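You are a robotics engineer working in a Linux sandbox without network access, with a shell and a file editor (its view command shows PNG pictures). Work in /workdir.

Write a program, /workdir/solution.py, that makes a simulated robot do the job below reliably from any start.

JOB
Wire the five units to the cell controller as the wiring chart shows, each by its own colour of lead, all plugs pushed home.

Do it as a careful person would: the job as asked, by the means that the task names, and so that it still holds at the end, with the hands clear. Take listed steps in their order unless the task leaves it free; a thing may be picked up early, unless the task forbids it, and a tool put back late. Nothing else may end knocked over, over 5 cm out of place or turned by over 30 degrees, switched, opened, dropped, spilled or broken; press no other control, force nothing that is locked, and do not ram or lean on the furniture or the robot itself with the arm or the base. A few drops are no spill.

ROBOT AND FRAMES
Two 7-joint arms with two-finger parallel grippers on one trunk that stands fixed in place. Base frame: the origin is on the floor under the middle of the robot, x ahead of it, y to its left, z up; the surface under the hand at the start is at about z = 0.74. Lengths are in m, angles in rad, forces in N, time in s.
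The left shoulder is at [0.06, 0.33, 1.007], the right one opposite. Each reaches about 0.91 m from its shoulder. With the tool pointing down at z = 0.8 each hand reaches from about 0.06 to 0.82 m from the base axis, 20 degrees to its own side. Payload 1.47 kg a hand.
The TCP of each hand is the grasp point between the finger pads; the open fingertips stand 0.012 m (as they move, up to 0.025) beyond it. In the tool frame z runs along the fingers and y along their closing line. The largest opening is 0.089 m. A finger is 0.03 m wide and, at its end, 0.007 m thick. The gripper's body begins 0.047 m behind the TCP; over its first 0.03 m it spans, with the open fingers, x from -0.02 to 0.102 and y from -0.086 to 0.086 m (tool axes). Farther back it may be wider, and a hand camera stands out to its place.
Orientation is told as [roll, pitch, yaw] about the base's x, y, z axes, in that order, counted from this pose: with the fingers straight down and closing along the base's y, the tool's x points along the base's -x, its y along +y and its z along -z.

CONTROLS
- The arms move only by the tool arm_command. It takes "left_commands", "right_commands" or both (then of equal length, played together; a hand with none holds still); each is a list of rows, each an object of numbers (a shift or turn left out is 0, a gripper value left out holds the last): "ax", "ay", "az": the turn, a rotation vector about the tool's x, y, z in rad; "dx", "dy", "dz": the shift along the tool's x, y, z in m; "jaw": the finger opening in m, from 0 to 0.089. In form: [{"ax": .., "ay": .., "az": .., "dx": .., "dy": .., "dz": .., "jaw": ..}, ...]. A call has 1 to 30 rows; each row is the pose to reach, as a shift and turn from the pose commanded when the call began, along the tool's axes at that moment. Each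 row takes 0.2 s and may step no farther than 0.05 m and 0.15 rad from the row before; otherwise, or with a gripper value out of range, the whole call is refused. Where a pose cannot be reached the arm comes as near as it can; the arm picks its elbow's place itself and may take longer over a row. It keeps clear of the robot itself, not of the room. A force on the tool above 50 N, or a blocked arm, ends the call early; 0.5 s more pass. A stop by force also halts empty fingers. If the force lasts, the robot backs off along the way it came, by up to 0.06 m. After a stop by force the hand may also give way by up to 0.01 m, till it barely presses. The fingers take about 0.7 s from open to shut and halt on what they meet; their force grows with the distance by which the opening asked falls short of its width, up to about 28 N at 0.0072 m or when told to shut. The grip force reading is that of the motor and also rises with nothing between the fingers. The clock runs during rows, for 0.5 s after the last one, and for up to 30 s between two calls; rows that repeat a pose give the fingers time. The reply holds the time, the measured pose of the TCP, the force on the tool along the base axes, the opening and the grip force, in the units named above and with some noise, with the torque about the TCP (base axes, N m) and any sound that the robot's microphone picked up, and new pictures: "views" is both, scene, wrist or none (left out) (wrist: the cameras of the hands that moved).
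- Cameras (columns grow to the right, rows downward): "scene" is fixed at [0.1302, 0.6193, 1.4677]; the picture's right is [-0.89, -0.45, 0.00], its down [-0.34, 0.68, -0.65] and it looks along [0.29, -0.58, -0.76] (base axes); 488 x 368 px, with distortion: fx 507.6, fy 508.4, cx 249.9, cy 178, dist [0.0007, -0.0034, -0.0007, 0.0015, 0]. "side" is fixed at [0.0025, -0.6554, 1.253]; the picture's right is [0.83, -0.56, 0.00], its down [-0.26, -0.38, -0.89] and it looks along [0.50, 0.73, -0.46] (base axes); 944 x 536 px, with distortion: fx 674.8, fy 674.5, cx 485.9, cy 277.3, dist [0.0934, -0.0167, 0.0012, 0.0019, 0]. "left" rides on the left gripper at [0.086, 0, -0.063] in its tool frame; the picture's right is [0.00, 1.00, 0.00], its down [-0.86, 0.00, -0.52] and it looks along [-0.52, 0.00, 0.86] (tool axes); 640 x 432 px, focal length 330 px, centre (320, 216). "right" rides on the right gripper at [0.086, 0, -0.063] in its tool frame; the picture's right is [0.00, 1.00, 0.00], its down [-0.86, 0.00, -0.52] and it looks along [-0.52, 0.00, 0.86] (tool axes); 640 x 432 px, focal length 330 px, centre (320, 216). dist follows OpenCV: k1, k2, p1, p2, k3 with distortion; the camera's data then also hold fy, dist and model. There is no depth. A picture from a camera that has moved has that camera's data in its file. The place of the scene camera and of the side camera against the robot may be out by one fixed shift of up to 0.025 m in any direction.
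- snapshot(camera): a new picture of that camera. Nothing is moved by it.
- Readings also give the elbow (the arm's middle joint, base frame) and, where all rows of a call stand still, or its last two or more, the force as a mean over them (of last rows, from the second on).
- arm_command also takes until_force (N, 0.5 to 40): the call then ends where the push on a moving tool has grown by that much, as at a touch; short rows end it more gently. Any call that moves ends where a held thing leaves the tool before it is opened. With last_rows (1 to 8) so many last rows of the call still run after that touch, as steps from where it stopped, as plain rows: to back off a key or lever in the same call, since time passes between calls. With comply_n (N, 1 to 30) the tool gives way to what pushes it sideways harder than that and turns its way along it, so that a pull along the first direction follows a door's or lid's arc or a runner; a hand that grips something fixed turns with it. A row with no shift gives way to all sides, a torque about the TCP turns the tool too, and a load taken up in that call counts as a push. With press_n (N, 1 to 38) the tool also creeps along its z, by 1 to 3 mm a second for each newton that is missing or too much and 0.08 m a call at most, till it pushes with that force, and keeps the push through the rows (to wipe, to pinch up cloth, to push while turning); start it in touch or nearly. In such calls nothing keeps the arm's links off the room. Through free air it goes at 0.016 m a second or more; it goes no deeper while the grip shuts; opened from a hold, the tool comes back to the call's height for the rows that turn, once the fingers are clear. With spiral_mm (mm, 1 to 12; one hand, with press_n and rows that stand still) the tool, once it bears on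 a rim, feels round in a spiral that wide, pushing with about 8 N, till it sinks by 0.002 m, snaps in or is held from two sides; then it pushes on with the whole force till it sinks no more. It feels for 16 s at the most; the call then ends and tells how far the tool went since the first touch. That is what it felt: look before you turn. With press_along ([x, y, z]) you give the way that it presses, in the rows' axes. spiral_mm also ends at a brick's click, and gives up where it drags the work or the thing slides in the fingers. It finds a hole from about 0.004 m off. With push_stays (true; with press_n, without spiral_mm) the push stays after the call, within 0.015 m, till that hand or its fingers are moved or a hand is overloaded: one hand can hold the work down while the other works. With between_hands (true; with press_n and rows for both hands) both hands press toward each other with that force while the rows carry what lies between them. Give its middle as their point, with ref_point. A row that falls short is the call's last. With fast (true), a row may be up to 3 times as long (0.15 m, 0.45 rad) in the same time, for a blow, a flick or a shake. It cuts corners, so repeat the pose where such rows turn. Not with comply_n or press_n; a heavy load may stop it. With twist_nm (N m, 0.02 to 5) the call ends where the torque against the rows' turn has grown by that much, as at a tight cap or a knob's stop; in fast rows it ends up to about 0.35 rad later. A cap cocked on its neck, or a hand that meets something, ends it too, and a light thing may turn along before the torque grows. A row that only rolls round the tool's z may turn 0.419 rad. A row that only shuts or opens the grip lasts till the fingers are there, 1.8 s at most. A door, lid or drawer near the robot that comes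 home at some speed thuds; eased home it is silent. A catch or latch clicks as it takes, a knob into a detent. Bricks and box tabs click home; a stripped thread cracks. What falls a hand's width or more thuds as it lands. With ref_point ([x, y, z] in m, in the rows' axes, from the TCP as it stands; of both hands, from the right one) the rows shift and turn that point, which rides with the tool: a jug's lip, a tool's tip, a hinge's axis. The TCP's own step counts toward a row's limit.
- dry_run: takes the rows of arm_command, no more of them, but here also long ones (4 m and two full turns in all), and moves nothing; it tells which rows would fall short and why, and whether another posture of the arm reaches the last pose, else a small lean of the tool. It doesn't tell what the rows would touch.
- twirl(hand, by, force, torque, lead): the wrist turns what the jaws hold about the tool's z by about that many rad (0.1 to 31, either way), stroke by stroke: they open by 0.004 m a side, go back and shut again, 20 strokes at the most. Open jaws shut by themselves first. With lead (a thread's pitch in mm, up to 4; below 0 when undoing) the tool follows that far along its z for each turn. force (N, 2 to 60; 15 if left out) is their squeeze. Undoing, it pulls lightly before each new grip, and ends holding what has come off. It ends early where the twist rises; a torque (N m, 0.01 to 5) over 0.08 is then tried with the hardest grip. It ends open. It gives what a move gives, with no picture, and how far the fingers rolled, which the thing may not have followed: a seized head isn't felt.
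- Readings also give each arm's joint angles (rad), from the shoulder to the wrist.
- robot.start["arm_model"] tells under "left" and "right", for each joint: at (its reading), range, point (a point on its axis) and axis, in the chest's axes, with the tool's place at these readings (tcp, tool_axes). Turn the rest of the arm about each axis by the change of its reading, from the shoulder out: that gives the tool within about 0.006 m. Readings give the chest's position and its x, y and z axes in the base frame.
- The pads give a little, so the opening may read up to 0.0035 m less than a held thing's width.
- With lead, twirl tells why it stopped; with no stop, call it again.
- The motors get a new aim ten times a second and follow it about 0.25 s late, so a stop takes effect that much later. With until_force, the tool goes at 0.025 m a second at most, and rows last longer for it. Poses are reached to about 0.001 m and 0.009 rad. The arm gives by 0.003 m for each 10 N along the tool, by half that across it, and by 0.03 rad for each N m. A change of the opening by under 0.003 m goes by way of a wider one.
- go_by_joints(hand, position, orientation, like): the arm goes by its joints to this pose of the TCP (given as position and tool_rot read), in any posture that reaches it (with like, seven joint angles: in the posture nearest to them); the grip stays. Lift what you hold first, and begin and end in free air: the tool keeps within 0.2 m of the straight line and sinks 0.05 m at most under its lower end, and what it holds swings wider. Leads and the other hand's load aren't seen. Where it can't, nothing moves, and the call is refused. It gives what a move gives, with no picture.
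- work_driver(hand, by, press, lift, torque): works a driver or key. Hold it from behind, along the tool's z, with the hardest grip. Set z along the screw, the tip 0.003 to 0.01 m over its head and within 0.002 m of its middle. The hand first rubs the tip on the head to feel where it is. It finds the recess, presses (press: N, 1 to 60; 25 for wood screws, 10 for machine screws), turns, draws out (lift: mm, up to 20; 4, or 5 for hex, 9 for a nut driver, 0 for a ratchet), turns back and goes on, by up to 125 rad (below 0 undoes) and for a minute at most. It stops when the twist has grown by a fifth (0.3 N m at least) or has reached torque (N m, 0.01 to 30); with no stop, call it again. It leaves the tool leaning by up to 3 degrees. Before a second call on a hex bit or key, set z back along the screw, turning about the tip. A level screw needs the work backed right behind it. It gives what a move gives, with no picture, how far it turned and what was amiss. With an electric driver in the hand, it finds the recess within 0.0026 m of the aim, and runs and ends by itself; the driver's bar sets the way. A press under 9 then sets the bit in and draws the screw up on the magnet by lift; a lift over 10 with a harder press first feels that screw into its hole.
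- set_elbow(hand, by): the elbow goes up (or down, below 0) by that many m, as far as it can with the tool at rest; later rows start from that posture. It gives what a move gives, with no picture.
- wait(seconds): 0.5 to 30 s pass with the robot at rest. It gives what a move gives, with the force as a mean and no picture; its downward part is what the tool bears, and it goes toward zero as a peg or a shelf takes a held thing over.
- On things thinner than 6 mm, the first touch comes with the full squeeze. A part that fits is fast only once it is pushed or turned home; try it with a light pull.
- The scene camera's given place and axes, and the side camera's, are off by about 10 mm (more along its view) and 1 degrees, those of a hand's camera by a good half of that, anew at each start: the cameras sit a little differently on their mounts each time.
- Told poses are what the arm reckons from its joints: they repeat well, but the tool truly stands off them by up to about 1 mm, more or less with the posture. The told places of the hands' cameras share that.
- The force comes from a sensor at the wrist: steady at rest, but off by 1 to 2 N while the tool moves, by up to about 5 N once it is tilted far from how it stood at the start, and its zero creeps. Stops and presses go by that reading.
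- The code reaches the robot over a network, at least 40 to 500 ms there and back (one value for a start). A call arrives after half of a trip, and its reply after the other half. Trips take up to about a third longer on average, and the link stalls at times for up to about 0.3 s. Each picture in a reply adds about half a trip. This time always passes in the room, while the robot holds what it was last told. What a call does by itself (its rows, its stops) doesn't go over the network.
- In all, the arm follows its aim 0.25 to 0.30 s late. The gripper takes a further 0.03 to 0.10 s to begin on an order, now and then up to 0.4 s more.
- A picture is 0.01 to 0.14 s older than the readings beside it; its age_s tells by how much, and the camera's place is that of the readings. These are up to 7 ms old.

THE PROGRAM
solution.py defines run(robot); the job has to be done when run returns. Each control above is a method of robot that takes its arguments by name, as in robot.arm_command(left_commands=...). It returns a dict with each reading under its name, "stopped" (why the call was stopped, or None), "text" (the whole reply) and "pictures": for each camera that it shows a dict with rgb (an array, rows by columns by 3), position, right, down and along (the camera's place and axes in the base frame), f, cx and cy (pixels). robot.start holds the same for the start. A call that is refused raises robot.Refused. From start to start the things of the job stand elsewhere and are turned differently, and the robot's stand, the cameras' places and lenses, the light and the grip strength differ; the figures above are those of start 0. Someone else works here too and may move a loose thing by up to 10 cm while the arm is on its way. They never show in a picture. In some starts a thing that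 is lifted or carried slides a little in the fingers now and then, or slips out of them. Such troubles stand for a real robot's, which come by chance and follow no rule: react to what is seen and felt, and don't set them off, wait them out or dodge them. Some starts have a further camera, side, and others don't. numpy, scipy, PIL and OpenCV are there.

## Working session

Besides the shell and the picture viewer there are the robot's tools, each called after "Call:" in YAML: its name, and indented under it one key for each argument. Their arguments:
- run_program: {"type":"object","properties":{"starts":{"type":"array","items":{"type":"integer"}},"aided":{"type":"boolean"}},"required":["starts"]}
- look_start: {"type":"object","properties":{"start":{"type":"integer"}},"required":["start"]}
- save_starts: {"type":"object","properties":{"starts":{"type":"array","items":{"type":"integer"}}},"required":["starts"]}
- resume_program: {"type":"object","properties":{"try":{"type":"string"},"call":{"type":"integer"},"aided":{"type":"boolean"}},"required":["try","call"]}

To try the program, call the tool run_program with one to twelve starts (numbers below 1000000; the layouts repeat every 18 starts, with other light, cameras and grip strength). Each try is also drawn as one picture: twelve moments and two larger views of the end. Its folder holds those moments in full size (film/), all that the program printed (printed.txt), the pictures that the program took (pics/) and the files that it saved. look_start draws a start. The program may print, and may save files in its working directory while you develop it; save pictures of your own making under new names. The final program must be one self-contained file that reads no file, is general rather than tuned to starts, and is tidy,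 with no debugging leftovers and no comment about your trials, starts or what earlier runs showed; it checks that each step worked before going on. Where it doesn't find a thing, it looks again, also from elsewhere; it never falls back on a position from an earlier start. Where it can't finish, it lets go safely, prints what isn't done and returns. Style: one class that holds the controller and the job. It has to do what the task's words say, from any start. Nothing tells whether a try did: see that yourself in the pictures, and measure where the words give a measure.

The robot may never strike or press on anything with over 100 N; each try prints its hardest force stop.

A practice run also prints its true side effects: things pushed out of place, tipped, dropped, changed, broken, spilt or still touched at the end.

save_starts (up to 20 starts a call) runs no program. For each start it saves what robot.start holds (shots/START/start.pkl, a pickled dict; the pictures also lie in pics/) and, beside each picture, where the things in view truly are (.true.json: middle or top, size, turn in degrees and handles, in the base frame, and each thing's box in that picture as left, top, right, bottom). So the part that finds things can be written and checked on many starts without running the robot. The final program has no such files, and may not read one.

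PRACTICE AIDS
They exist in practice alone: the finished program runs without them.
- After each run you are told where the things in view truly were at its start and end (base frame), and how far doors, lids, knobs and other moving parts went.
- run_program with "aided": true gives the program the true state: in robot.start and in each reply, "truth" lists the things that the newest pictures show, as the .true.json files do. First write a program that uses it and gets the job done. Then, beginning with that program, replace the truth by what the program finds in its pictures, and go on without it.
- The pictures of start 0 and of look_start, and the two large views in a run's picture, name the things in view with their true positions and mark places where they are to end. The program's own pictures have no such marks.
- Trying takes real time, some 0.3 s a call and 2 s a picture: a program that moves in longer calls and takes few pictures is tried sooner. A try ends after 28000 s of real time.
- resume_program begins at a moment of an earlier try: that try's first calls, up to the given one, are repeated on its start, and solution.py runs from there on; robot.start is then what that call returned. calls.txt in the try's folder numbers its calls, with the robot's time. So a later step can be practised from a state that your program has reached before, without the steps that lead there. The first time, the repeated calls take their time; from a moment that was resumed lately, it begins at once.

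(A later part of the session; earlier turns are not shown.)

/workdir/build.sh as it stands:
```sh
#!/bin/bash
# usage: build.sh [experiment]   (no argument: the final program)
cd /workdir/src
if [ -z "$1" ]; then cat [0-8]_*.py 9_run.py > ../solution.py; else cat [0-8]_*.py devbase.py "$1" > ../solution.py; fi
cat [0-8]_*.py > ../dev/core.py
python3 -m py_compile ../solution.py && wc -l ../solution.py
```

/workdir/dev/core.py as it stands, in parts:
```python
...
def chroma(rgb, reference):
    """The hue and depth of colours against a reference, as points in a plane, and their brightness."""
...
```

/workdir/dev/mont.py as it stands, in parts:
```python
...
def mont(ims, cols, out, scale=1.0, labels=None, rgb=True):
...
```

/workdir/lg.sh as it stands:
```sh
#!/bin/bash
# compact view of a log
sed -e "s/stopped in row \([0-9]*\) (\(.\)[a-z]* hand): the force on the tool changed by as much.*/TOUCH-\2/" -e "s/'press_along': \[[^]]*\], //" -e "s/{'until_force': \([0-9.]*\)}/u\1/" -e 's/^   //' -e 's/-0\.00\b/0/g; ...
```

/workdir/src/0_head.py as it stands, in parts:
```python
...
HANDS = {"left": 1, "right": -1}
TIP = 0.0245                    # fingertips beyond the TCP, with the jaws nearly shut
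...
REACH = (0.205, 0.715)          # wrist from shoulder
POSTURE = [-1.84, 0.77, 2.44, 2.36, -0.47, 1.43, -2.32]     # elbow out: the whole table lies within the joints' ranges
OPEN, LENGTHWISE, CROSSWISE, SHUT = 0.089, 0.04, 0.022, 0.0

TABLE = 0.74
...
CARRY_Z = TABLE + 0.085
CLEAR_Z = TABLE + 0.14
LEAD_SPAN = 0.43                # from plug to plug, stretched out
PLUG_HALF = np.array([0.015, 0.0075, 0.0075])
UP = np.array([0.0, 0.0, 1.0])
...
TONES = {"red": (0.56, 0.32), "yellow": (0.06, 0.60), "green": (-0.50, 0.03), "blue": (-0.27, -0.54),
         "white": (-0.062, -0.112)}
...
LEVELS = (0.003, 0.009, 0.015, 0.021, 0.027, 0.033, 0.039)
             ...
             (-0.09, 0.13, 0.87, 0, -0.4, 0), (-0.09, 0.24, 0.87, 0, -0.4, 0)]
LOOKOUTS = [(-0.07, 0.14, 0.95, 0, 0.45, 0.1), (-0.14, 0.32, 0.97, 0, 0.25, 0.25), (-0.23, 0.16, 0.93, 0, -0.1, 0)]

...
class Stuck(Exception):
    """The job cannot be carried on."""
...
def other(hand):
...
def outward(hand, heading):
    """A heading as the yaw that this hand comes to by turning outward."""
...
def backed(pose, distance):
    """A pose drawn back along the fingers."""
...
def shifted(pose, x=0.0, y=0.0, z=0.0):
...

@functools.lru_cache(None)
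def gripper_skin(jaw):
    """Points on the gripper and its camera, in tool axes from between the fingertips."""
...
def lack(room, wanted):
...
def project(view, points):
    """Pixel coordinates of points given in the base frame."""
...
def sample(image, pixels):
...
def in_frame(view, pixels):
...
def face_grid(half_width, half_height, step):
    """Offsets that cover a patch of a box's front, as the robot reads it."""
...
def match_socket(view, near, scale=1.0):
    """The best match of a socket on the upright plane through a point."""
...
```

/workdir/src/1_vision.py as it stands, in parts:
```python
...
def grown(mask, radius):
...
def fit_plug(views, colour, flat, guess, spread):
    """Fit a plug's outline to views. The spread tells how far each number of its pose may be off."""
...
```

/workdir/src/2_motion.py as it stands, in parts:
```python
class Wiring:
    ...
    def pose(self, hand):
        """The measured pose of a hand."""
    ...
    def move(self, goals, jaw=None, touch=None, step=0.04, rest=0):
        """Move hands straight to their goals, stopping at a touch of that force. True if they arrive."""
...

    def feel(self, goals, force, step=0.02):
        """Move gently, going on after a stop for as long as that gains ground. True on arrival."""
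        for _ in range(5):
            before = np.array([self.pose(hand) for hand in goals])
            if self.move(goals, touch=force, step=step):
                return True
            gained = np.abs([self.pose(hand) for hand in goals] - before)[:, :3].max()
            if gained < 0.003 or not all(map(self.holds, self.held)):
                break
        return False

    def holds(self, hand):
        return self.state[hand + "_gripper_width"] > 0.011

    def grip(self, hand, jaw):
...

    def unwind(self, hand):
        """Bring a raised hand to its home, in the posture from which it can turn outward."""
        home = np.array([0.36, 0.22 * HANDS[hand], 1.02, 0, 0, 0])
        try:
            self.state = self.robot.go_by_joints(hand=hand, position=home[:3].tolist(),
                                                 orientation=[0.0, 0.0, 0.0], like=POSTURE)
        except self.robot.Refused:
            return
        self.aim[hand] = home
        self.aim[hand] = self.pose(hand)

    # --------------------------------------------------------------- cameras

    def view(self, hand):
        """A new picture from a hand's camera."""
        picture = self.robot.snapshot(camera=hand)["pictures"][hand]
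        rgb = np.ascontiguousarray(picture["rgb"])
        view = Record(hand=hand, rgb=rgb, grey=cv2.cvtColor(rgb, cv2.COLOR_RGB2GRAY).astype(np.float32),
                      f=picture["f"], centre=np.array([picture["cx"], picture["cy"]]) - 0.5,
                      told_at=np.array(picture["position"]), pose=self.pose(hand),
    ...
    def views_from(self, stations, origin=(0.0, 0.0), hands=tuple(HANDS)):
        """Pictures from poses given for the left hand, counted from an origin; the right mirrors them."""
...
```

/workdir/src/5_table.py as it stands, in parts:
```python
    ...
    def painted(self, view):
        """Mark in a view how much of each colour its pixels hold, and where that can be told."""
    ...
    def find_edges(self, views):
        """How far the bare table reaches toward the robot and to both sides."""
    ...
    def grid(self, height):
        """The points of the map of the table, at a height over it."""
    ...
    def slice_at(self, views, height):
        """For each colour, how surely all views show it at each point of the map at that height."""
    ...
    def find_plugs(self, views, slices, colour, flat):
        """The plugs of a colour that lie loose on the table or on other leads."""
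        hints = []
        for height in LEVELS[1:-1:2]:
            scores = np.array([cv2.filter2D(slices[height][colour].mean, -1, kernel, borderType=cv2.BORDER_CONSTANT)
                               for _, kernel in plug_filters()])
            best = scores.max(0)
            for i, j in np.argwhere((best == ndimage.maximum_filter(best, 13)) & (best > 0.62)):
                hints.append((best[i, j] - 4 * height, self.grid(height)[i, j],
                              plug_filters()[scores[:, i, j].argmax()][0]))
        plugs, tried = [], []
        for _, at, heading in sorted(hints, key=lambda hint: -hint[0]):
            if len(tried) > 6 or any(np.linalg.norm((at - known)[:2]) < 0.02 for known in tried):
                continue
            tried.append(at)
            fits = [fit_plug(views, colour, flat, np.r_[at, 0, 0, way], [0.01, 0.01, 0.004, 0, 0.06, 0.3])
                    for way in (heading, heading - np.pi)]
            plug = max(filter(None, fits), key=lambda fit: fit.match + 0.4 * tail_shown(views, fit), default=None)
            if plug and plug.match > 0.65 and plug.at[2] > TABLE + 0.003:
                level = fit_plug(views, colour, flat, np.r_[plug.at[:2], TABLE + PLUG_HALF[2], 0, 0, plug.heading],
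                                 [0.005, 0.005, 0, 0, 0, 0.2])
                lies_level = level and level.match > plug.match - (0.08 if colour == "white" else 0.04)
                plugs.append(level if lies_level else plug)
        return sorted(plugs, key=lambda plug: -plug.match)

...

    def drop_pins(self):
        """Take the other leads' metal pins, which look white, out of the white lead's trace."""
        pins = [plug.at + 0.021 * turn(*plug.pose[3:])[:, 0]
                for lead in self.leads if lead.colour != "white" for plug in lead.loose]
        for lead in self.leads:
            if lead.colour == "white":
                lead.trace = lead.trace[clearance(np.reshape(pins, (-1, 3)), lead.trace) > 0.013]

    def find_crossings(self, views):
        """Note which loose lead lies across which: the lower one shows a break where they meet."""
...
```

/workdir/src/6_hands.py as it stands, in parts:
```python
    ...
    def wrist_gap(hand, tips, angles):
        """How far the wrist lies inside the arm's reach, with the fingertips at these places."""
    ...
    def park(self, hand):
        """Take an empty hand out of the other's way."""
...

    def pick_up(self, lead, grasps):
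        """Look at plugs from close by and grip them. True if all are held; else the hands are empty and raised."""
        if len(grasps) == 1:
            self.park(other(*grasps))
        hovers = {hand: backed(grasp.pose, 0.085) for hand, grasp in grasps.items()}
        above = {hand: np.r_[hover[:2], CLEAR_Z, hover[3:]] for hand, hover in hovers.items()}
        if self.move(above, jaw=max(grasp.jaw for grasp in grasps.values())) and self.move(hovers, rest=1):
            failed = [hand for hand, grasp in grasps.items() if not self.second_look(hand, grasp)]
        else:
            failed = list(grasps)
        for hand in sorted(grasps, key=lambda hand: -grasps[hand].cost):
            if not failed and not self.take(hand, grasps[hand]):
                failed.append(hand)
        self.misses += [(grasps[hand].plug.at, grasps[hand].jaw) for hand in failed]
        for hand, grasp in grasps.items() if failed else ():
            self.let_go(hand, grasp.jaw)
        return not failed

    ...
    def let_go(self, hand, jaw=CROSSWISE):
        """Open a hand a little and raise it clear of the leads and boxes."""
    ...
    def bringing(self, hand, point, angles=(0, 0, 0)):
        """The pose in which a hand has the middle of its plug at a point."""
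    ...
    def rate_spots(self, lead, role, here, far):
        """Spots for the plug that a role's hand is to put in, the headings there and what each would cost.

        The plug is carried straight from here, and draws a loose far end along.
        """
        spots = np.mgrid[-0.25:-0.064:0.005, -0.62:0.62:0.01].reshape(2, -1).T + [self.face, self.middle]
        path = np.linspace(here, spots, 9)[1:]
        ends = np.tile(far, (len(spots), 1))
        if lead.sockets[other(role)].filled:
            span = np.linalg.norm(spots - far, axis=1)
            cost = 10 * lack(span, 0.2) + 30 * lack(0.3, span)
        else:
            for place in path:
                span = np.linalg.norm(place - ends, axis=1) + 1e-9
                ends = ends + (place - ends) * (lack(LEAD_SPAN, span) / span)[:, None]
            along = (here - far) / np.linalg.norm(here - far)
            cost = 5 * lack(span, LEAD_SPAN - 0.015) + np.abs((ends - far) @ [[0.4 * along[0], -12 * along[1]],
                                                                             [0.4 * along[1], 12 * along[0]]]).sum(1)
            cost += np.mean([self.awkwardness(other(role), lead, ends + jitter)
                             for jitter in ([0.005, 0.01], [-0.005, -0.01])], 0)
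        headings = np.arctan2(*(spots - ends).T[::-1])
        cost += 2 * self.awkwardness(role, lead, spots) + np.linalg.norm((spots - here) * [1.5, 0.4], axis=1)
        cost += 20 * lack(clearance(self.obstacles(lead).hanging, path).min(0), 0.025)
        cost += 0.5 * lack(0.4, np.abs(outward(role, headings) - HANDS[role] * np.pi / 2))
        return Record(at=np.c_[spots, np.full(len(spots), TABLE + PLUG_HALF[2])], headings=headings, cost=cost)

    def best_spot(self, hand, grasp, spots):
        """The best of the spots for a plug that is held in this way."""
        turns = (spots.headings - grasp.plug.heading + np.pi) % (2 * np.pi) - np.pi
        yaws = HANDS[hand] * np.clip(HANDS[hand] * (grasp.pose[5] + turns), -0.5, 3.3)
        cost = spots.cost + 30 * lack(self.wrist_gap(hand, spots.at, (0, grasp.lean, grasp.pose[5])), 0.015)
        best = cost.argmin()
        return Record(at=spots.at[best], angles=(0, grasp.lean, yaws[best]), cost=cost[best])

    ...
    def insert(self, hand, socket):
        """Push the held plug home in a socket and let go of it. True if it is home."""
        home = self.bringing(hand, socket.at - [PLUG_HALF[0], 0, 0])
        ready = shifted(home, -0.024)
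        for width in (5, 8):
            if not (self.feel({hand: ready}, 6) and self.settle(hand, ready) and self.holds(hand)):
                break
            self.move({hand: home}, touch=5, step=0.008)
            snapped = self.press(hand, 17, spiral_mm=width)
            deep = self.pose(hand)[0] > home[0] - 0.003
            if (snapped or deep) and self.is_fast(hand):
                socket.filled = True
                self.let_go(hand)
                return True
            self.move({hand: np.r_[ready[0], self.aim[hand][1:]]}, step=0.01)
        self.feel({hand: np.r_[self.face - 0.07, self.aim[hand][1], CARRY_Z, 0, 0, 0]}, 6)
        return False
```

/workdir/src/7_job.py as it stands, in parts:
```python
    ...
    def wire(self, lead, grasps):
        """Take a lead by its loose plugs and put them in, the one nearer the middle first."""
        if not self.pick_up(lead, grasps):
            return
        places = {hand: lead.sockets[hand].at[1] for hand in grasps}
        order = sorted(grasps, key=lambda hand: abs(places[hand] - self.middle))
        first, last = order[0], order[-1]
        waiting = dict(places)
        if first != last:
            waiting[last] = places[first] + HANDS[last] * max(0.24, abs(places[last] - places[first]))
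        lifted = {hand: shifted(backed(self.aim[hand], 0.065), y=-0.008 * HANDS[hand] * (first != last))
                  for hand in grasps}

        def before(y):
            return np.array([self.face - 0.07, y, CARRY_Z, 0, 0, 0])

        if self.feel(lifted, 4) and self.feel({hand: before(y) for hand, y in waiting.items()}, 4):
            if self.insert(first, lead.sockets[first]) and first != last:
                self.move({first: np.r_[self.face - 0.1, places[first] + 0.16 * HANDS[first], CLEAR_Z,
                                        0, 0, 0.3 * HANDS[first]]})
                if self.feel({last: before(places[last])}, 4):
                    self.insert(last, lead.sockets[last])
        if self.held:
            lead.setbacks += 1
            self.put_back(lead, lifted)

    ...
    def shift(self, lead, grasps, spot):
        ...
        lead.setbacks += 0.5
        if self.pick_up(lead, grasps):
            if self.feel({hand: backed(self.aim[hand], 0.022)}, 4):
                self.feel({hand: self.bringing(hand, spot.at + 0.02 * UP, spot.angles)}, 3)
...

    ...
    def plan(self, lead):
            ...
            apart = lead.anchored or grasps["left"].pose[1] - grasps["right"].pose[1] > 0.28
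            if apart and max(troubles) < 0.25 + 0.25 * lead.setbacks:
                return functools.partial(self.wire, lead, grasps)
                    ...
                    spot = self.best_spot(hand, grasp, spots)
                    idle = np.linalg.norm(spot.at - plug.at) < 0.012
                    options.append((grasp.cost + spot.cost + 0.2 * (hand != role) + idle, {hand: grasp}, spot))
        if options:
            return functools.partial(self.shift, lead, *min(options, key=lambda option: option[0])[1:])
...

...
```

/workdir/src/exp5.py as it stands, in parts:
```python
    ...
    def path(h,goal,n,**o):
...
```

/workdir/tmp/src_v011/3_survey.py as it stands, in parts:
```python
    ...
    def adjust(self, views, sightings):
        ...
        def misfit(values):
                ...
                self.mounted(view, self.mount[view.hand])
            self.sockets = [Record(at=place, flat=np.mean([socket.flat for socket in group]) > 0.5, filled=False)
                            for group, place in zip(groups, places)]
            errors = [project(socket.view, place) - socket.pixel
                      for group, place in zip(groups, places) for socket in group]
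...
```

```bash
cd /workdir && d=$(ls -d runs/* | tail -1); echo $d; ./lg.sh $d/log.txt 260 | sed -e 's/F\[[^]]*\] w[0-9.]*//g'
```

```text
runs/017_start4
LIKE [1.7,-.7,-1.7,2.3,-.8,1.0,-2.6]
#1 t1.7 r(.4502 -.3804 .9299|0 0 0) J1.1,-.6,-1.1,2.3,-.6,1.2,-2.8 {'hand': 'right'}  
#2 t4.7 r(.4504 -.3802 .9301|0 0 0) J1.1,-.6,-1.1,2.3,-.6,1.2,-2.8   
#3 t5.9 r(.4466 -.3274 .9299|0 0 -.22) J1.1,-.5,-1.0,2.3,-.5,1.2,-2.5   
#4 t7.1 r(.4436 -.2749 .9299|0 0 -.43) J1.2,-.4,-.9,2.3,-.4,1.1,-2.2   
#5 t8.3 r(.4401 -.2222 .9297|-.01 0 -.65) J1.2,-.3,-.8,2.3,-.3,1.1,-2.0   
#6 t9.6 r(.4375 -.1698 .9298|-.01 0 -.87) J1.2,-.2,-.8,2.3,-.2,1.1,-1.7   
#7 t10.8 r(.4336 -.1165 .9294|0 0 -1.09) J1.2,-.1,-.7,2.2,-.1,1.1,-1.4   
#8 t12.0 r(.4305 -.0643 .9286|-.01 -.01 -1.30) J1.2,-.0,-.6,2.1,-.0,1.1,-1.2   
#9 t13.3 r(.4331 -.1166 .9283|0 0 -1.09) J1.3,-.2,-.7,2.2,-.1,1.1,-1.4   
#10 t14.5 r(.4368 -.1694 .9290|0 0 -.87) J1.2,-.3,-.8,2.3,-.2,1.1,-1.7   
#11 t15.7 r(.4398 -.2215 .9292|-.01 0 -.65) J1.2,-.3,-.8,2.3,-.3,1.1,-2.0   
#12 t16.9 r(.4435 -.2742 .9296|0 0 -.43) J1.2,-.4,-.9,2.3,-.4,1.1,-2.2   
#13 t18.1 r(.4464 -.3268 .9299|0 0 -.21) J1.1,-.5,-1.0,2.3,-.5,1.2,-2.5   
#14 t19.4 r(.4496 -.3794 .9300|0 0 0) J1.1,-.6,-1.1,2.3,-.6,1.2,-2.8   
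long
#15 t20.4 r(.4494 -.3803 .9298|0 0 0) J1.1,-.6,-1.1,2.3,-.6,1.2,-2.8 {'hand': 'right'}  
#16 t21.4 r(.4494 -.3802 .9298|0 0 0) J1.1,-.6,-1.1,2.3,-.6,1.2,-2.8 {'hand': 'right'}  
#17 t24.2 r(.4304 -.0647 .9311|0 0 -1.30) J1.3,-.0,-.6,2.1,-.0,1.1,-1.2   
#18 t37.7 r(.4506 -.3794 .9303|.01 0 0) J1.1,-.6,-1.1,2.3,-.6,1.2,-2.8 u8  
#19 t38.7 r(.4496 -.3800 .9300|0 0 0) J1.1,-.6,-1.1,2.3,-.6,1.2,-2.8 {'hand': 'right'}  
#20 t41.9 r(.4809 -.4797 .9298|-.01 0 -1.57) J0.9,-.2,-1.2,2.1,-.2,1.1,-1.8   
#21 t47.0 r(.4503 -.3793 .9299|0 0 .01) J1.1,-.6,-1.1,2.3,-.6,1.2,-2.8 u8  
#22 t48.0 r(.4505 -.3796 .9299|0 0 0) J1.1,-.6,-1.1,2.3,-.6,1.2,-2.8 {'hand': 'right'}  
#23 t51.2 r(.2397 -.1499 .9292|.01 -.01 -1.57) J0.9,-.8,-.1,2.7,-.1,1.2,-.7   
#24 t64.5 r(.4498 -.3804 .9296|0 0 0) J1.1,-.6,-1.1,2.3,-.6,1.2,-2.8 u8  
#25 t65.5 r(.4501 -.3801 .9304|0 0 0) J1.1,-.6,-1.1,2.3,-.6,1.2,-2.8 {'hand': 'right'}  
#26 t68.9 r(.2979 .0999 .9313|0 -.01 -1.57) J1.3,.1,-.2,2.0,.0,1.1,-.5   
#27 t86.0 r(.4203 -.2879 .9294|.01 0 -.30) J1.1,-.6,-.9,2.4,-.5,1.2,-2.3 u8  
#28 t90.7 r(.4501 -.3800 .9292|.01 0 0) J1.1,-.6,-1.1,2.3,-.6,1.2,-2.8 u8  
#29 t91.7 r(.4499 -.3805 .9303|0 0 0) J1.1,-.6,-1.1,2.3,-.6,1.2,-2.8 {'hand': 'right'}  
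#30 t95.3 r(.2395 -.5494 .9298|0 0 -1.90) J0.1,-.9,-.8,2.6,-.6,1.4,-1.6   
#31 t106.9 r(.4499 -.3801 .9303|0 0 0) J1.1,-.6,-1.1,2.3,-.6,1.2,-2.8 u8  
LIKE [-1.45,.7,1.45,2.3,-.8,1.0,-2.6]
#32 t111.7 r(.4501 -.3801 .9303|0 0 0) J-1.6,1.2,2.0,2.2,-1.0,1.6,-2.4 {'hand': 'right'}  
#33 t114.7 r(.4501 -.3800 .9302|0 0 0) J-1.6,1.2,2.0,2.2,-1.0,1.6,-2.4   
#34 t115.9 r(.4469 -.3272 .9301|-.01 0 -.22) J-1.6,1.1,2.0,2.3,-.9,1.6,-2.1   
#35 t117.1 r(.4434 -.2753 .9301|-.01 0 -.44) J-1.5,1.0,2.0,2.3,-.9,1.5,-1.8   
#36 t118.3 r(.4401 -.2229 .9299|-.01 0 -.65) J-1.4,.9,2.0,2.3,-.8,1.4,-1.5   
#37 t119.5 r(.4365 -.1700 .9301|0 .01 -.87) J-1.3,.8,1.9,2.2,-.7,1.3,-1.3   
#38 t121.0 r(.4326 -.1174 .9309|0 0 -1.08) J-1.1,.6,1.8,2.2,-.6,1.3,-1.0   
#39 t122.2 r(.4301 -.0655 .9308|0 0 -1.30) J-.9,.5,1.7,2.1,-.5,1.2,-.8   
#40 t123.4 r(.4321 -.1174 .9307|.01 .01 -1.08) J-1.1,.6,1.9,2.2,-.6,1.2,-1.0   
#41 t124.7 r(.4360 -.1701 .9299|0 0 -.87) J-1.3,.8,1.9,2.2,-.7,1.3,-1.3   
#42 t126.0 r(.4396 -.2223 .9303|0 0 -.65) J-1.4,.9,2.0,2.3,-.8,1.4,-1.5   
#43 t127.2 r(.4432 -.2747 .9303|.01 0 -.43) J-1.5,1.0,2.0,2.3,-.9,1.5,-1.8   
#44 t128.4 r(.4461 -.3268 .9300|.01 0 -.21) J-1.6,1.1,2.0,2.3,-.9,1.6,-2.1   
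#45 t129.6 r(.4503 -.3799 .9295|.01 0 0) J-1.6,1.2,2.0,2.2,-1.0,1.6,-2.5   
long
#46 t130.7 r(.4503 -.3802 .9296|0 0 0) J-1.6,1.2,2.0,2.2,-1.0,1.6,-2.5 {'hand': 'right'}  
#47 t131.7 r(.4503 -.3801 .9296|0 0 0) J-1.6,1.2,2.0,2.2,-1.0,1.6,-2.5 {'hand': 'right'}  
#48 t134.7 r(.4298 -.0646 .9314|0 0 -1.30) J-.9,.5,1.7,2.1,-.5,1.2,-.8   
#49 t148.1 r(.4498 -.3797 .9302|0 .01 0) J-1.6,1.2,2.0,2.2,-1.0,1.6,-2.4 u8  
#50 t149.2 r(.4496 -.3798 .9301|0 .01 0) J-1.6,1.2,2.0,2.2,-1.0,1.6,-2.5 {'hand': 'right'}  
#51 t152.4 r(.4808 -.4808 .9302|0 0 -1.57) J-1.8,.9,1.8,2.1,-.9,1.4,-1.3   
#52 t157.4 r(.4506 -.3799 .9297|0 -.01 0) J-1.7,1.2,2.0,2.2,-1.0,1.6,-2.5 u8  
#53 t158.4 r(.4504 -.3801 .9298|0 0 0) J-1.7,1.2,2.0,2.2,-1.0,1.6,-2.5 {'hand': 'right'}  
#54 t161.7 r(.2392 -.1493 .9309|0 0 -1.58) J-1.8,.9,2.7,2.7,-.4,1.3,-.4   
#55 t174.9 r(.4500 -.3801 .9300|.01 .01 -.01) J-1.6,1.2,2.0,2.2,-1.0,1.6,-2.5 u8  
#56 t176.0 r(.4497 -.3802 .9300|0 0 0) J-1.7,1.1,2.0,2.2,-1.0,1.6,-2.5 {'hand': 'right'}  
#57 t179.4 r(.3018 .1005 .9314|0 0 -1.57) J-1.0,-.2,1.9,2.0,.2,1.1,-.7   
#58 t196.5 r(.4212 -.2875 .9296|0 0 -.30) J-1.6,1.1,2.0,2.3,-.9,1.5,-1.9 u8  
#59 t201.1 r(.4500 -.3799 .9300|.01 0 -.01) J-1.6,1.2,2.0,2.2,-1.0,1.6,-2.4 u8  
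#60 t202.2 r(.4499 -.3797 .9297|0 0 -.01) J-1.6,1.2,2.0,2.2,-1.0,1.6,-2.4 {'hand': 'right'}  
#61 t205.8 r(.2406 -.5512 .9313|0 0 -1.89) J-2.7,1.3,2.2,2.6,-.9,1.7,-1.3   
#62 t217.4 r(.4502 -.3805 .9305|-.01 0 .01) J-1.6,1.2,2.0,2.2,-1.0,1.6,-2.5 u8  
```

```bash
cd /workdir && cp -r src tmp/src_v014 && python3 - <<'E'
def sub(p,a,b):
    s=open(p).read(); assert s.count(a)==1,(p,a,s.count(a)); open(p,'w').write(s.replace(a,b))
H,V,M,T,N,J='src/0_head.py','src/1_vision.py','src/2_motion.py','src/5_table.py','src/6_hands.py','src/7_job.py'
sub(H,'''POSTURE = [-1.84, 0.77, 2.44, 2.36, -0.47, 1.43, -2.32]     # elbow out: the whole table lies within the joints' ranges
''','''POSTURE = np.array([1.4, -0.9, -1.2, 2.25, -0.8, 1.35, -2.5])   # elbow out, which gives the wrist room to turn
''')
sub(H,'CLEAR_Z = TABLE + 0.14\n','CLEAR_Z = TABLE + 0.14\nSWING_Z = TABLE + 0.22\n')
sub(H,'LOOKOUTS = [(-0.07, 0.14, 0.95, 0, 0.45, 0.1)','LOOKOUTS = [(-0.04, 0.14, 0.95, 0, 0.45, 0.1)')
s=open(M).read()
a=s.index('    def unwind'); b=s.index('    # --------------------------------------------------------------- cameras')
s=s[:a]+'''    def swing(self, hand, goal):
        """Bring a raised hand to a pose, elbow out. It will have that posture again when it comes back there."""
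        like = POSTURE + np.r_[np.zeros(6), HANDS[hand] * goal[5]]
        try:
            self.state = self.robot.go_by_joints(hand=hand, position=backed(goal, TIP)[:3].tolist(),
                                                 orientation=goal[3:].tolist(), like=like.tolist())
        except self.robot.Refused:
            self.move({hand: goal})
        else:
            self.aim[hand] = goal
            self.aim[hand] = self.pose(hand)

'''+s[b:]
a=s.index('    def feel'); b=s.index('    def holds')
s=s[:a]+'''    def feel(self, goals, force, step=0.02):
        """Move gently, going on after a stop while that gains ground and the load stays low. True on arrival."""
        idle = np.array([self.state[hand + "_force"] for hand in goals])
        for _ in range(5):
            before = np.array([self.pose(hand) for hand in goals])
            if self.move(goals, touch=force, step=step):
                return True
            gained = np.abs([self.pose(hand) for hand in goals] - before)[:, :3].max()
            load = np.linalg.norm([self.state[hand + "_force"] for hand in goals] - idle, axis=1).max()
            if gained < 0.003 or load > force or not all(map(self.holds, self.held)):
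                break
        return False

'''+s[b:]
open(M,'w').write(s)

s=open(T).read()
a=s.index('            if plug and plug.match > 0.65 and plug.at[2]'); b=s.index('    def drop_pins')
s=s[:a]+'''            if plug and plug.match > 0.65:
                place = (plug.at if plug.views > 1 else at)[:2]
                level = fit_plug(views, colour, flat, np.r_[place, TABLE + PLUG_HALF[2], 0, 0, plug.heading],
                                 [0.005, 0.005, 0, 0, 0, 0.2])
                if level and level.match > plug.match - (0.08 if colour == "white" or plug.views < 2 else 0.04):
                    plugs.append(level)
                elif plug.at[2] > TABLE + 0.003:
                    plugs.append(plug)
        return sorted(plugs, key=lambda plug: -plug.match)

    def look(self):
        """Find out how all leads lie. While a plug is missing, look from further places."""
        views = []
        for offset in (0.0, 0.09, -0.09):
            new = self.views_from(LOOKOUTS, (self.face, self.middle + offset))
            if np.isinf(self.edge):
                self.find_edges([self.painted(view) for view in new])
            views += [self.painted(view) for view in new]
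            slices = {height: self.slice_at(views, height) for height in LEVELS}
            if all([self.find_lead(views, slices, lead) for lead in self.leads]):
                break
        self.drop_pins()
        self.find_crossings(views)
        return views

    def find_lead(self, views, slices, lead):
        """Find a lead's cable and plugs, in their sockets or loose. True if both plugs are found."""
        shown = np.max([slices[height][lead.colour].least for height in LEVELS], 0) > 0.4
        pieces, count = ndimage.label(grown(shown, 2))
        sizes = np.bincount(pieces[shown], minlength=count + 1)
        lead.trace = self.grid(0.005)[shown & (sizes[pieces] >= 25)]
        for socket in lead.sockets.values():
            if socket.filled:
                self.check_seat(views, lead, socket)
        places = [seat(socket) for socket in lead.sockets.values() if socket.filled]
        lead.anchored, lead.loose = bool(places), []
        for plug in self.find_plugs(views, slices, lead.colour, lead.flat) if len(places) < 2 else []:
            if len(places) < 2 and all(np.linalg.norm(plug.at - place) > 0.015 for place in places):
                places.append(plug.at)
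                lead.loose.append(plug)
        lead.loose.sort(key=lambda plug: -plug.at[1])
        return len(places) == 2

    @staticmethod
    def check_seat(views, lead, socket):
        """See whether a plug that was put in is still in its socket, and whether it stands proud of its seat."""
        plug = fit_plug(views, lead.colour, lead.flat, np.r_[seat(socket), 0, 0, 0], [0.004, 0.001, 0.001, 0, 0.05, 0.05])
        socket.plug = plug
        socket.filled = plug.match > 0.5 if plug else all(match_socket(view, socket.at).score < 0.8 for view in views)
        socket.proud = bool(plug and socket.filled and seat(socket)[0] - plug.at[0] > (0.001 if lead.flat else 0.0023))

'''+s[b:]
open(T,'w').write(s)
sub(H,'''@functools.lru_cache(None)
def gripper_skin''','''def seat(socket):
    """Where the middle of a plug is when it is home in a socket."""
    return socket.at - [PLUG_HALF[0], 0, 0]


@functools.lru_cache(None)
def gripper_skin''')
sub('src/3_survey.py','''Record(at=place, flat=np.mean([socket.flat for socket in group]) > 0.5, filled=False)
''','''Record(at=place, flat=np.mean([socket.flat for socket in group]) > 0.5,
                                   filled=False, proud=False)
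''')
# hands
sub(N,'''    def pick_up(self, lead, grasps):
        """Look at plugs from close by and grip them. True if all are held; else the hands are empty and raised."""
        if len(grasps) == 1:
            self.park(other(*grasps))
''','''    def pick_up(self, grasps, goals):
        """Look at plugs from close by and grip them, coming from over the poses that they are to be brought to.

        True if all are held; else the hands are empty and raised.
        """
        if len(grasps) == 1:
            self.park(other(*grasps))
        for hand in sorted(goals, key=lambda hand: HANDS[hand] * (self.middle - goals[hand][1])):
            self.swing(hand, np.r_[min(goals[hand][0], self.face - 0.11), goals[hand][1], SWING_Z, 0, 0, goals[hand][5]])
''')
sub(N,'''        cost += 0.5 * lack(0.4, np.abs(outward(role, headings) - HANDS[role] * np.pi / 2))
''','''        cost += 0.5 * lack(0.4, np.abs(outward(role, headings) - HANDS[role] * np.pi / 2))
        cost += np.linalg.norm(spots - here, axis=1) < 0.015
''')
sub(N,'''        cost = spots.cost + 30 * lack(self.wrist_gap(hand, spots.at, (0, grasp.lean, grasp.pose[5])), 0.015)
''','''        path = np.linspace(grasp.plug.at, spots.at, 9)[1:]
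        reach = self.wrist_gap(hand, path, (0, grasp.lean, grasp.pose[5]))
        cost = spots.cost + 30 * lack(reach[-1], 0.015) + 60 * lack(reach.min(0), 0)
''')
sub(N,"home = self.bringing(hand, socket.at - [PLUG_HALF[0], 0, 0])","home = self.bringing(hand, seat(socket))")
sub(N,'''                socket.filled = True
                self.let_go(hand)
''','''                socket.filled, socket.proud = True, False
                self.let_go(hand)
''')
# job
s=open(J).read()
a=s.index('        if not self.pick_up(lead, grasps):'); b=s.index('        if self.held:\n            lead.setbacks += 1')
s=s[:a]+'''        order = sorted(grasps, key=lambda hand: abs(lead.sockets[hand].at[1] - self.middle))
        first, last = order[0], order[-1]
        before = {hand: np.array([self.face - 0.07, lead.sockets[hand].at[1], CARRY_Z, 0, 0, 0]) for hand in grasps}
        waiting = dict(before)
        if first != last:
            waiting[last] = shifted(before[last], y=HANDS[last] * lack(abs(before[last][1] - before[first][1]), 0.24))
        if not self.pick_up(grasps, waiting):
            return
        lifted = {hand: shifted(backed(self.aim[hand], 0.065), y=-0.008 * HANDS[hand] * (first != last))
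                  for hand in grasps}
        if self.feel(lifted, 4) and self.feel(waiting, 4):
            if self.insert(first, lead.sockets[first]) and first != last:
                self.move({first: np.r_[self.face - 0.1, before[first][1] + 0.16 * HANDS[first], CLEAR_Z,
                                        0, 0, 0.3 * HANDS[first]]})
                if self.feel({last: before[last]}, 4):
                    self.insert(last, lead.sockets[last])
'''+s[b:]
s=s.replace("        if self.pick_up(lead, grasps):\n","        if self.pick_up(grasps, {hand: np.r_[spot.at, spot.angles]}):\n")
s=s.replace("max(troubles) < 0.25 + 0.25 * lead.setbacks:","max(troubles) < min(0.25 + 0.25 * lead.setbacks, 0.59):")
s=s.replace('''                    idle = np.linalg.norm(spot.at - plug.at) < 0.012
                    options.append((grasp.cost + spot.cost + 0.2 * (hand != role) + idle, {hand: grasp}, spot))
''','''                    options.append((grasp.cost + spot.cost + 0.2 * (hand != role), {hand: grasp}, spot))
''')
open(J,'w').write(s)
E
cd dev && python3 - <<'E'
from pl import *
ims=[]
for r in ('014_start4','014_start12','014_start14'):
    D,V=load(r); ims+=[V[0].rgb[::-1,::-1],V[1].rgb[::-1,::-1]]
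mont(ims,2,'/workdir/tmp/a.png',1.0)
E
```

```text
(no output)
```

View /workdir/tmp/a.png

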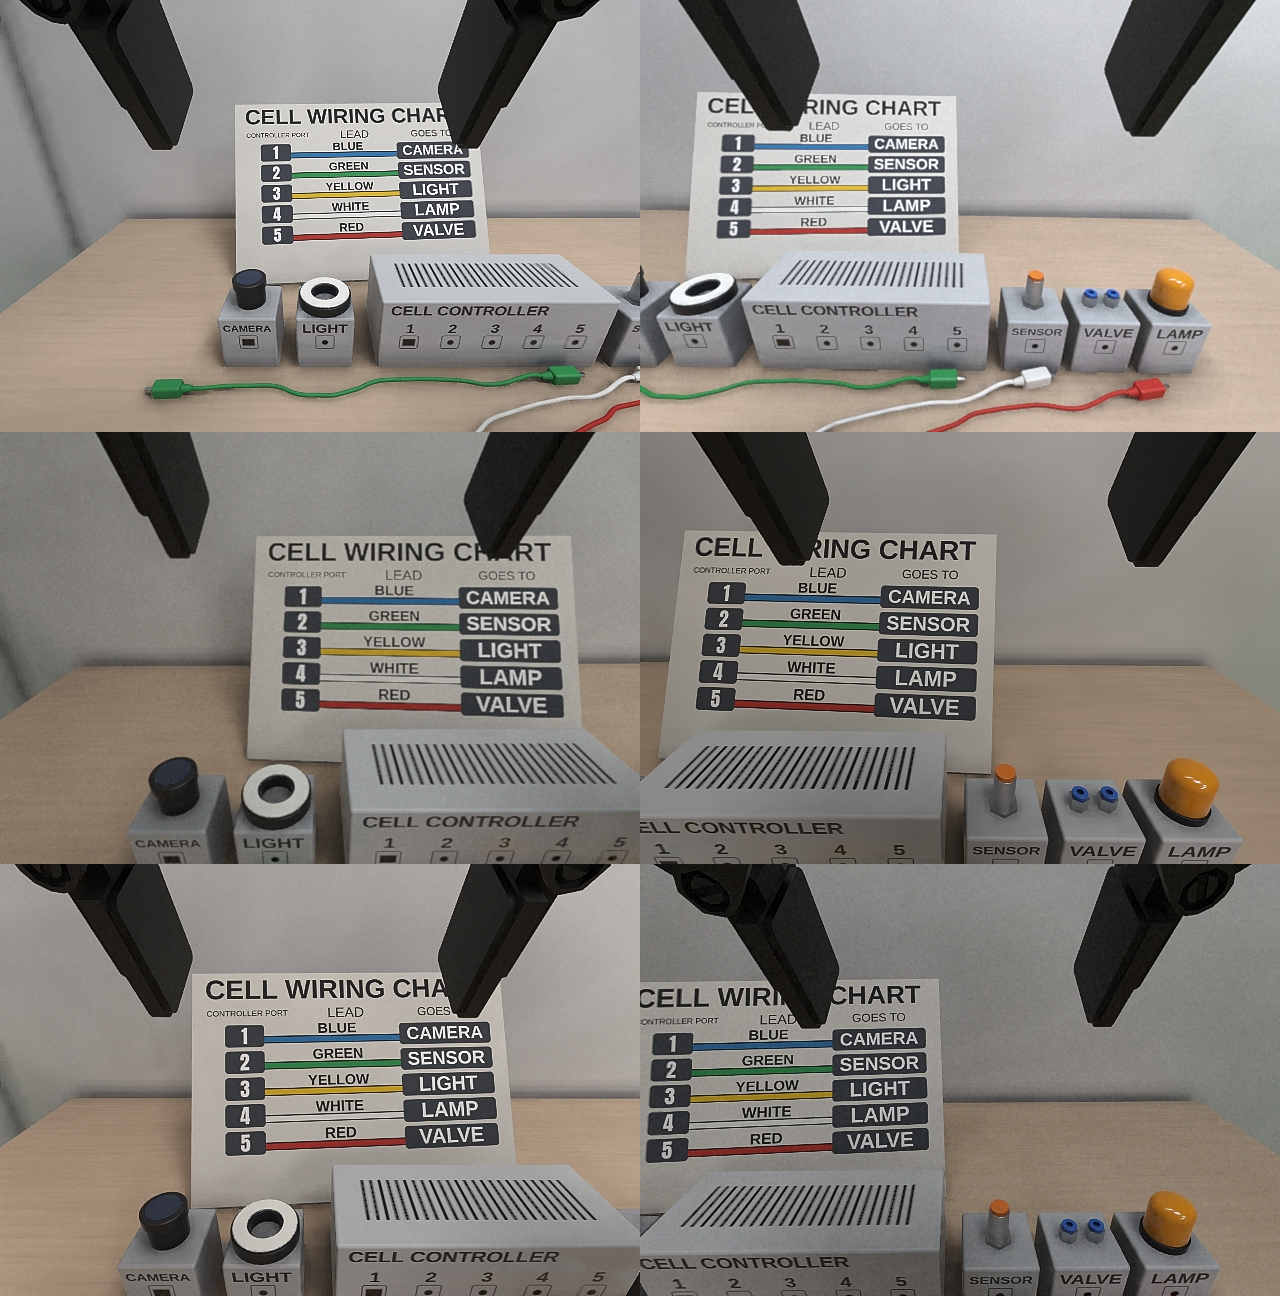

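```bash
cd /workdir && cat >> src/0_head.py <<'E'
def find_bars(picture):
    """The left and right ends of the chart's coloured bars in an upright picture."""
    tone, brightness = chroma(picture, np.median(picture, (0, 1)))
    depth = np.linalg.norm(tone, axis=2)
    bars = {}
    for colour, full in TONES.items():
        shown = (tone @ full > 0.85 * depth * np.linalg.norm(full)) & (depth > 0.3) & (brightness > 0.25)
        count, pieces, stats, _ = cv2.connectedComponentsWithStats(shown.astype(np.uint8))
        if colour != "white" and count > 1 and stats[1:, cv2.CC_STAT_WIDTH].max() > 80:
            rows, columns = np.nonzero(pieces == 1 + stats[1:, cv2.CC_STAT_WIDTH].argmax())
            ends = [columns.min(), columns.max()]
            bars[colour] = np.c_[ends, np.polyval(np.polyfit(columns, rows, 1), ends)]
    return bars


def word_shape(ink):
    """A word cut out along its letters' extent, and scaled so that the product of two words is their likeness."""
    rows, columns = [np.flatnonzero(profile > share * profile.max())
                     for profile, share in ((ink.mean(1), 0.45), (ink.max(0), 0.5))]
    if min(len(rows), len(columns)) < 4:
        return np.zeros(96 * 16)
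    word = cv2.resize(ink[rows[0]:rows[-1] + 1, columns[0]:columns[-1] + 1], (96, 16), interpolation=cv2.INTER_AREA)
    word = cv2.GaussianBlur(word, (0, 0), 1.2)
    word = (word - word.mean(1, keepdims=True)).ravel()
    return word / (np.linalg.norm(word) + 1e-9)


def unit_name(views, socket):
    """The word that is printed over a unit's socket, from the views that show it largest."""
    points = socket.at + 0.019 * UP + face_grid(0.0275, 0.0075, 0.00025)
    patches = []
    for view in views:
        pixels = project(view, points)
        if in_frame(view, pixels).all():
            patch = sample(view.grey, pixels)
            paper = np.percentile(patch, 80, axis=0)
            if paper.min() > 0.45 * paper.max():
                area = cv2.contourArea(pixels[[0, 0, -1, -1], [0, -1, -1, 0]].astype(np.float32))
                patches.append((area, lack(patch, np.percentile(patch, 70, axis=1, keepdims=True)).astype(np.float32)))
    patches.sort(key=lambda patch: -patch[0])
    return sum((word_shape(ink) for _, ink in patches[:3]), np.zeros(96 * 16)) / max(1, len(patches[:3]))


def chart_readings(view, near):
    """The ways to read a chart that stands near a point: its rows' colours, and the word at the end of each."""
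    pixels = project(view, near + face_grid(0.45, 0.12, 0.001))
    bars = find_bars(sample(view.rgb, pixels).astype(np.float32))
    if len(bars) < len(TONES) - 1:
        return
    for white_row in range(len(TONES)):
        colours = sorted(bars, key=lambda colour: bars[colour][:, 1].mean())
        colours.insert(white_row, "white")
        places = [(end, colours.index(colour)) for colour in bars for end in (0, 1)]
        layout = cv2.findHomography(np.array(places, float), np.vstack(list(bars.values())))[0]
        if layout is None:
            continue
        words = []
        for row in range(len(colours)):
            badge = np.dstack(np.meshgrid(np.linspace(0.99, 1.75, 220), row + np.linspace(-0.5, 0.5, 54)))
            patch = sample(view.grey, sample(pixels.astype(np.float32), cv2.perspectiveTransform(badge, layout)))
            dark, light = np.percentile(patch, [15, 95])
            plate = ndimage.binary_closing(np.pad(patch < 0.6 * dark + 0.4 * light, 20), np.ones((9, 31)))
            inside = ndimage.binary_erosion(ndimage.binary_fill_holes(plate), np.ones((9, 9)))[20:-20, 20:-20]
            words.append(word_shape((lack(dark, patch) * inside).astype(np.float32)))
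        yield colours, np.array(words)


E
cat > src/4_chart.py <<'E'
    def read_chart(self, views):
        """Pair ports and units as the chart says. Its rows run through the ports from left to right."""
        ports = [socket for socket in self.sockets if socket.is_port]
        units = [socket for socket in self.sockets if not socket.is_port]
        if len(ports) != len(units):
            raise Stuck("the controller was not told from the units")
        near = np.array([self.face + 0.24, self.middle, TABLE + 0.16])
        for offset in (0.0, 0.06, -0.06, None):
            names = np.array([unit_name(views, unit) for unit in units])
            readings = []
            for colours, words in itertools.chain(*[chart_readings(view, near) for view in views]):
                likeness = words @ names.T
                pairs = linear_sum_assignment(likeness, maximize=True)
                readings.append((likeness[pairs].min(), colours, pairs[1]))
            least, colours, picks = max(readings, key=lambda reading: reading[0], default=(0, [], []))
            if least > 0.55:
                break
            if offset is None:
                raise Stuck("the wiring chart could not be read")
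            views = views + self.views_from(CHART_LOOKS, (self.face, self.middle + offset))
        for colour, port, pick in zip(colours, ports, picks):
            ends = sorted([port, units[pick]], key=lambda socket: -socket.at[1])
            self.leads.append(Record(colour=colour, sockets=dict(zip(HANDS, ends)), flat=port.flat, setbacks=0))

E
sed -i 's/^LOOKOUTS = /CHART_LOOKS = [(-0.10, 0.13, 1.03, 0, -0.75, 0), (-0.08, 0.20, 0.95, 0, -0.45, 0)]\nLOOKOUTS = /' src/0_head.py
./build.sh exp3.py && cd dev && cat > ch.py <<'E'
from pl import *
import glob,os
runs=sys.argv[1:] or [os.path.basename(os.path.dirname(p)) for p in sorted(glob.glob('/workdir/runs/*/shots.pkl'))]
for r in runs:
    try: D,V=load(r)
    except Exception as e: continue
    if len(D['sockets'])!=10: continue
    w=full(D); S=[v for v in V if v.tag=='survey'][:12]
    if not S: continue
    t=time.time()
    units=[s for s in w.sockets if not s.is_port]; names=np.array([unit_name(S,u) for u in units])
    near=np.array([w.face+0.24,w.middle,TABLE+0.16]); out=[]
    for k,v in enumerate(S):
        R=[]
        for c,words in chart_readings(v,near):
            L=words@names.T; p=linear_sum_assignment(L,maximize=True); off=L.copy(); off[p]=-1
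            R.append((L[p].min(),''.join(x[0] for x in c)+''.join(map(str,p[1])),off.max()))
        R.sort(reverse=True)
        if R: out.append('%d:%s %.2f/%.2f/%.2f'%(k,'OK' if R[0][1]=='bgywr02143' else R[0][1],R[0][0],R[0][2],R[1][0] if len(R)>1 else 0))
    print(r,'%.1fs'%(time.time()-t),' '.join(out))
E
python3 ch.py
```

```text
1239 ../solution.py
008_start11 0.8s 0:OK 0.01/0.22/-0.00 1:OK 0.84/0.20/0.68
008_start15 0.7s 0:bgwyr02143 0.81/0.22/0.05 1:bgywr12403 0.06/0.12/-0.00
008_start7 0.7s 0:bgwyr02143 0.27/0.25/0.04 1:OK 0.77/0.21/0.67
009_start15 0.7s 0:bgwyr02143 0.75/0.21/-0.00 1:wbgyr10324 -0.04/0.17/-0.04
009_start7 0.7s 0:OK 0.59/0.19/0.28 1:OK 0.78/0.19/0.64
011_start0 0.8s 0:bwgyr10324 -0.02/0.24/-0.03 1:bgwyr02143 0.13/0.27/-0.03
011_start10 1.1s 0:bgywr01423 -0.00/0.17/-0.00 1:OK 0.79/0.21/0.58 11:gyrbw21340 0.05/0.09/-0.01
011_start11 0.8s 0:bgwyr02134 -0.00/0.25/-0.03 1:OK 0.84/0.21/0.72
011_start12 0.5s 
011_start7 1.0s 0:OK 0.35/0.19/0.29 1:bgwyr02143 0.64/0.27/0.35
012_start14 0.5s 
012_start4 0.9s 0:bgwyr02134 0.03/0.20/-0.06 1:bgwyr02143 0.73/0.23/0.04
013_start14 0.5s 
013_start4 0.8s 0:bgwyr02134 -0.02/0.21/-0.05 1:bgwyr02143 0.75/0.23/0.07
014_start0 0.9s 0:bgwyr02143 -0.01/0.21/-0.02 1:bgwyr02143 0.12/0.27/-0.03
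014_start10 1.2s 0:bgwyr02143 0.04/0.27/-0.00 1:OK 0.81/0.22/0.66
014_start12 0.5s 
014_start14 0.6s 
014_start4 1.0s 0:bgwyr02134 -0.03/0.20/-0.06 1:bgwyr02143 0.74/0.20/0.03
014_start7 1.1s 0:bgwyr02143 0.30/0.26/0.06 1:OK 0.78/0.21/0.64
```

```bash
cd /workdir/dev && python3 - <<'E'
from pl import *
ims=[]
for r,k in (('014_start4',0),('014_start12',0),('014_start14',1),('011_start11',0),('011_start0',1),('008_start15',1)):
    D,V=load(r); w=full(D); v=V[k]
    near=np.array([w.face+0.24,w.middle,TABLE+0.16])
    pic=sample(v.rgb,project(v,near+face_grid(0.45,0.12,0.001))); b=find_bars(pic.astype(np.float32))
    tone,br=chroma(pic.astype(np.float32),np.median(pic,(0,1)).astype(np.float32))
    for c,e in b.items():
        for p in e: cv2.circle(pic,tuple(p.astype(int)),3,(255,0,255),-1)
    print(r,k,{c:(e.round().tolist(),tone[int(e[:,1].mean()),int(e[:,0].mean())].round(2).tolist()) for c,e in b.items()})
    ims.append(pic[:,130:770])
mont(ims,2,'/workdir/tmp/a.png',1.0)
E
```

```text
014_start4 0 {'red': ([[184.0, 234.0], [377.0, 226.0]], [0.75, 0.4699999988079071]), 'yellow': ([[184.0, 155.0], [366.0, 150.0]], [0.14000000059604645, 0.7099999785423279]), 'green': ([[186.0, 119.0], [359.0, 116.0]], [-0.5199999809265137, 0.10000000149011612]), 'blue': ([[185.0, 86.0], [355.0, 83.0]], [-0.3100000023841858, -0.4699999988079071])}
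014_start12 0 {'yellow': ([[274.0, 163.0], [470.0, 167.0]], [0.14000000059604645, 0.8100000023841858]), 'green': ([[276.0, 124.0], [463.0, 128.0]], [-0.6299999952316284, 0.11999999731779099]), 'blue': ([[276.0, 89.0], [457.0, 92.0]], [-0.36000001430511475, -0.6000000238418579])}
014_start14 1 {'yellow': ([[178.0, 173.0], [384.0, 167.0]], [0.15000000596046448, 0.8299999833106995]), 'green': ([[194.0, 132.0], [390.0, 128.0]], [-0.6100000143051147, 0.12999999523162842]), 'blue': ([[208.0, 95.0], [397.0, 92.0]], [-0.3700000047683716, -0.6000000238418579])}
011_start11 0 {'red': ([[276.0, 224.0], [465.0, 220.0]], [0.7900000214576721, 0.4699999988079071]), 'yellow': ([[278.0, 147.0], [454.0, 145.0]], [0.1599999964237213, 0.7400000095367432]), 'green': ([[280.0, 112.0], [449.0, 111.0]], [-0.5699999928474426, 0.12999999523162842]), 'blue': ([[280.0, 80.0], [445.0, 80.0]], [-0.33000001311302185, -0.5699999928474426])}
011_start0 1 {'red': ([[349.0, 236.0], [548.0, 237.0]], [0.7799999713897705, 0.46000000834465027]), 'yellow': ([[372.0, 155.0], [555.0, 155.0]], [0.14000000059604645, 0.75]), 'green': ([[383.0, 118.0], [557.0, 119.0]], [-0.6100000143051147, 0.11999999731779099]), 'blue': ([[391.0, 84.0], [560.0, 85.0]], [-0.36000001430511475, -0.5899999737739563])}
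008_start15 1 {'red': ([[304.0, 207.0], [477.0, 214.0]], [0.7799999713897705, 0.47999998927116394]), 'yellow': ([[333.0, 135.0], [494.0, 139.0]], [0.15000000596046448, 0.7799999713897705]), 'green': ([[347.0, 103.0], [501.0, 106.0]], [-0.6100000143051147, 0.10000000149011612]), 'blue': ([[358.0, 73.0], [508.0, 76.0]], [-0.3700000047683716, -0.6000000238418579])}
```

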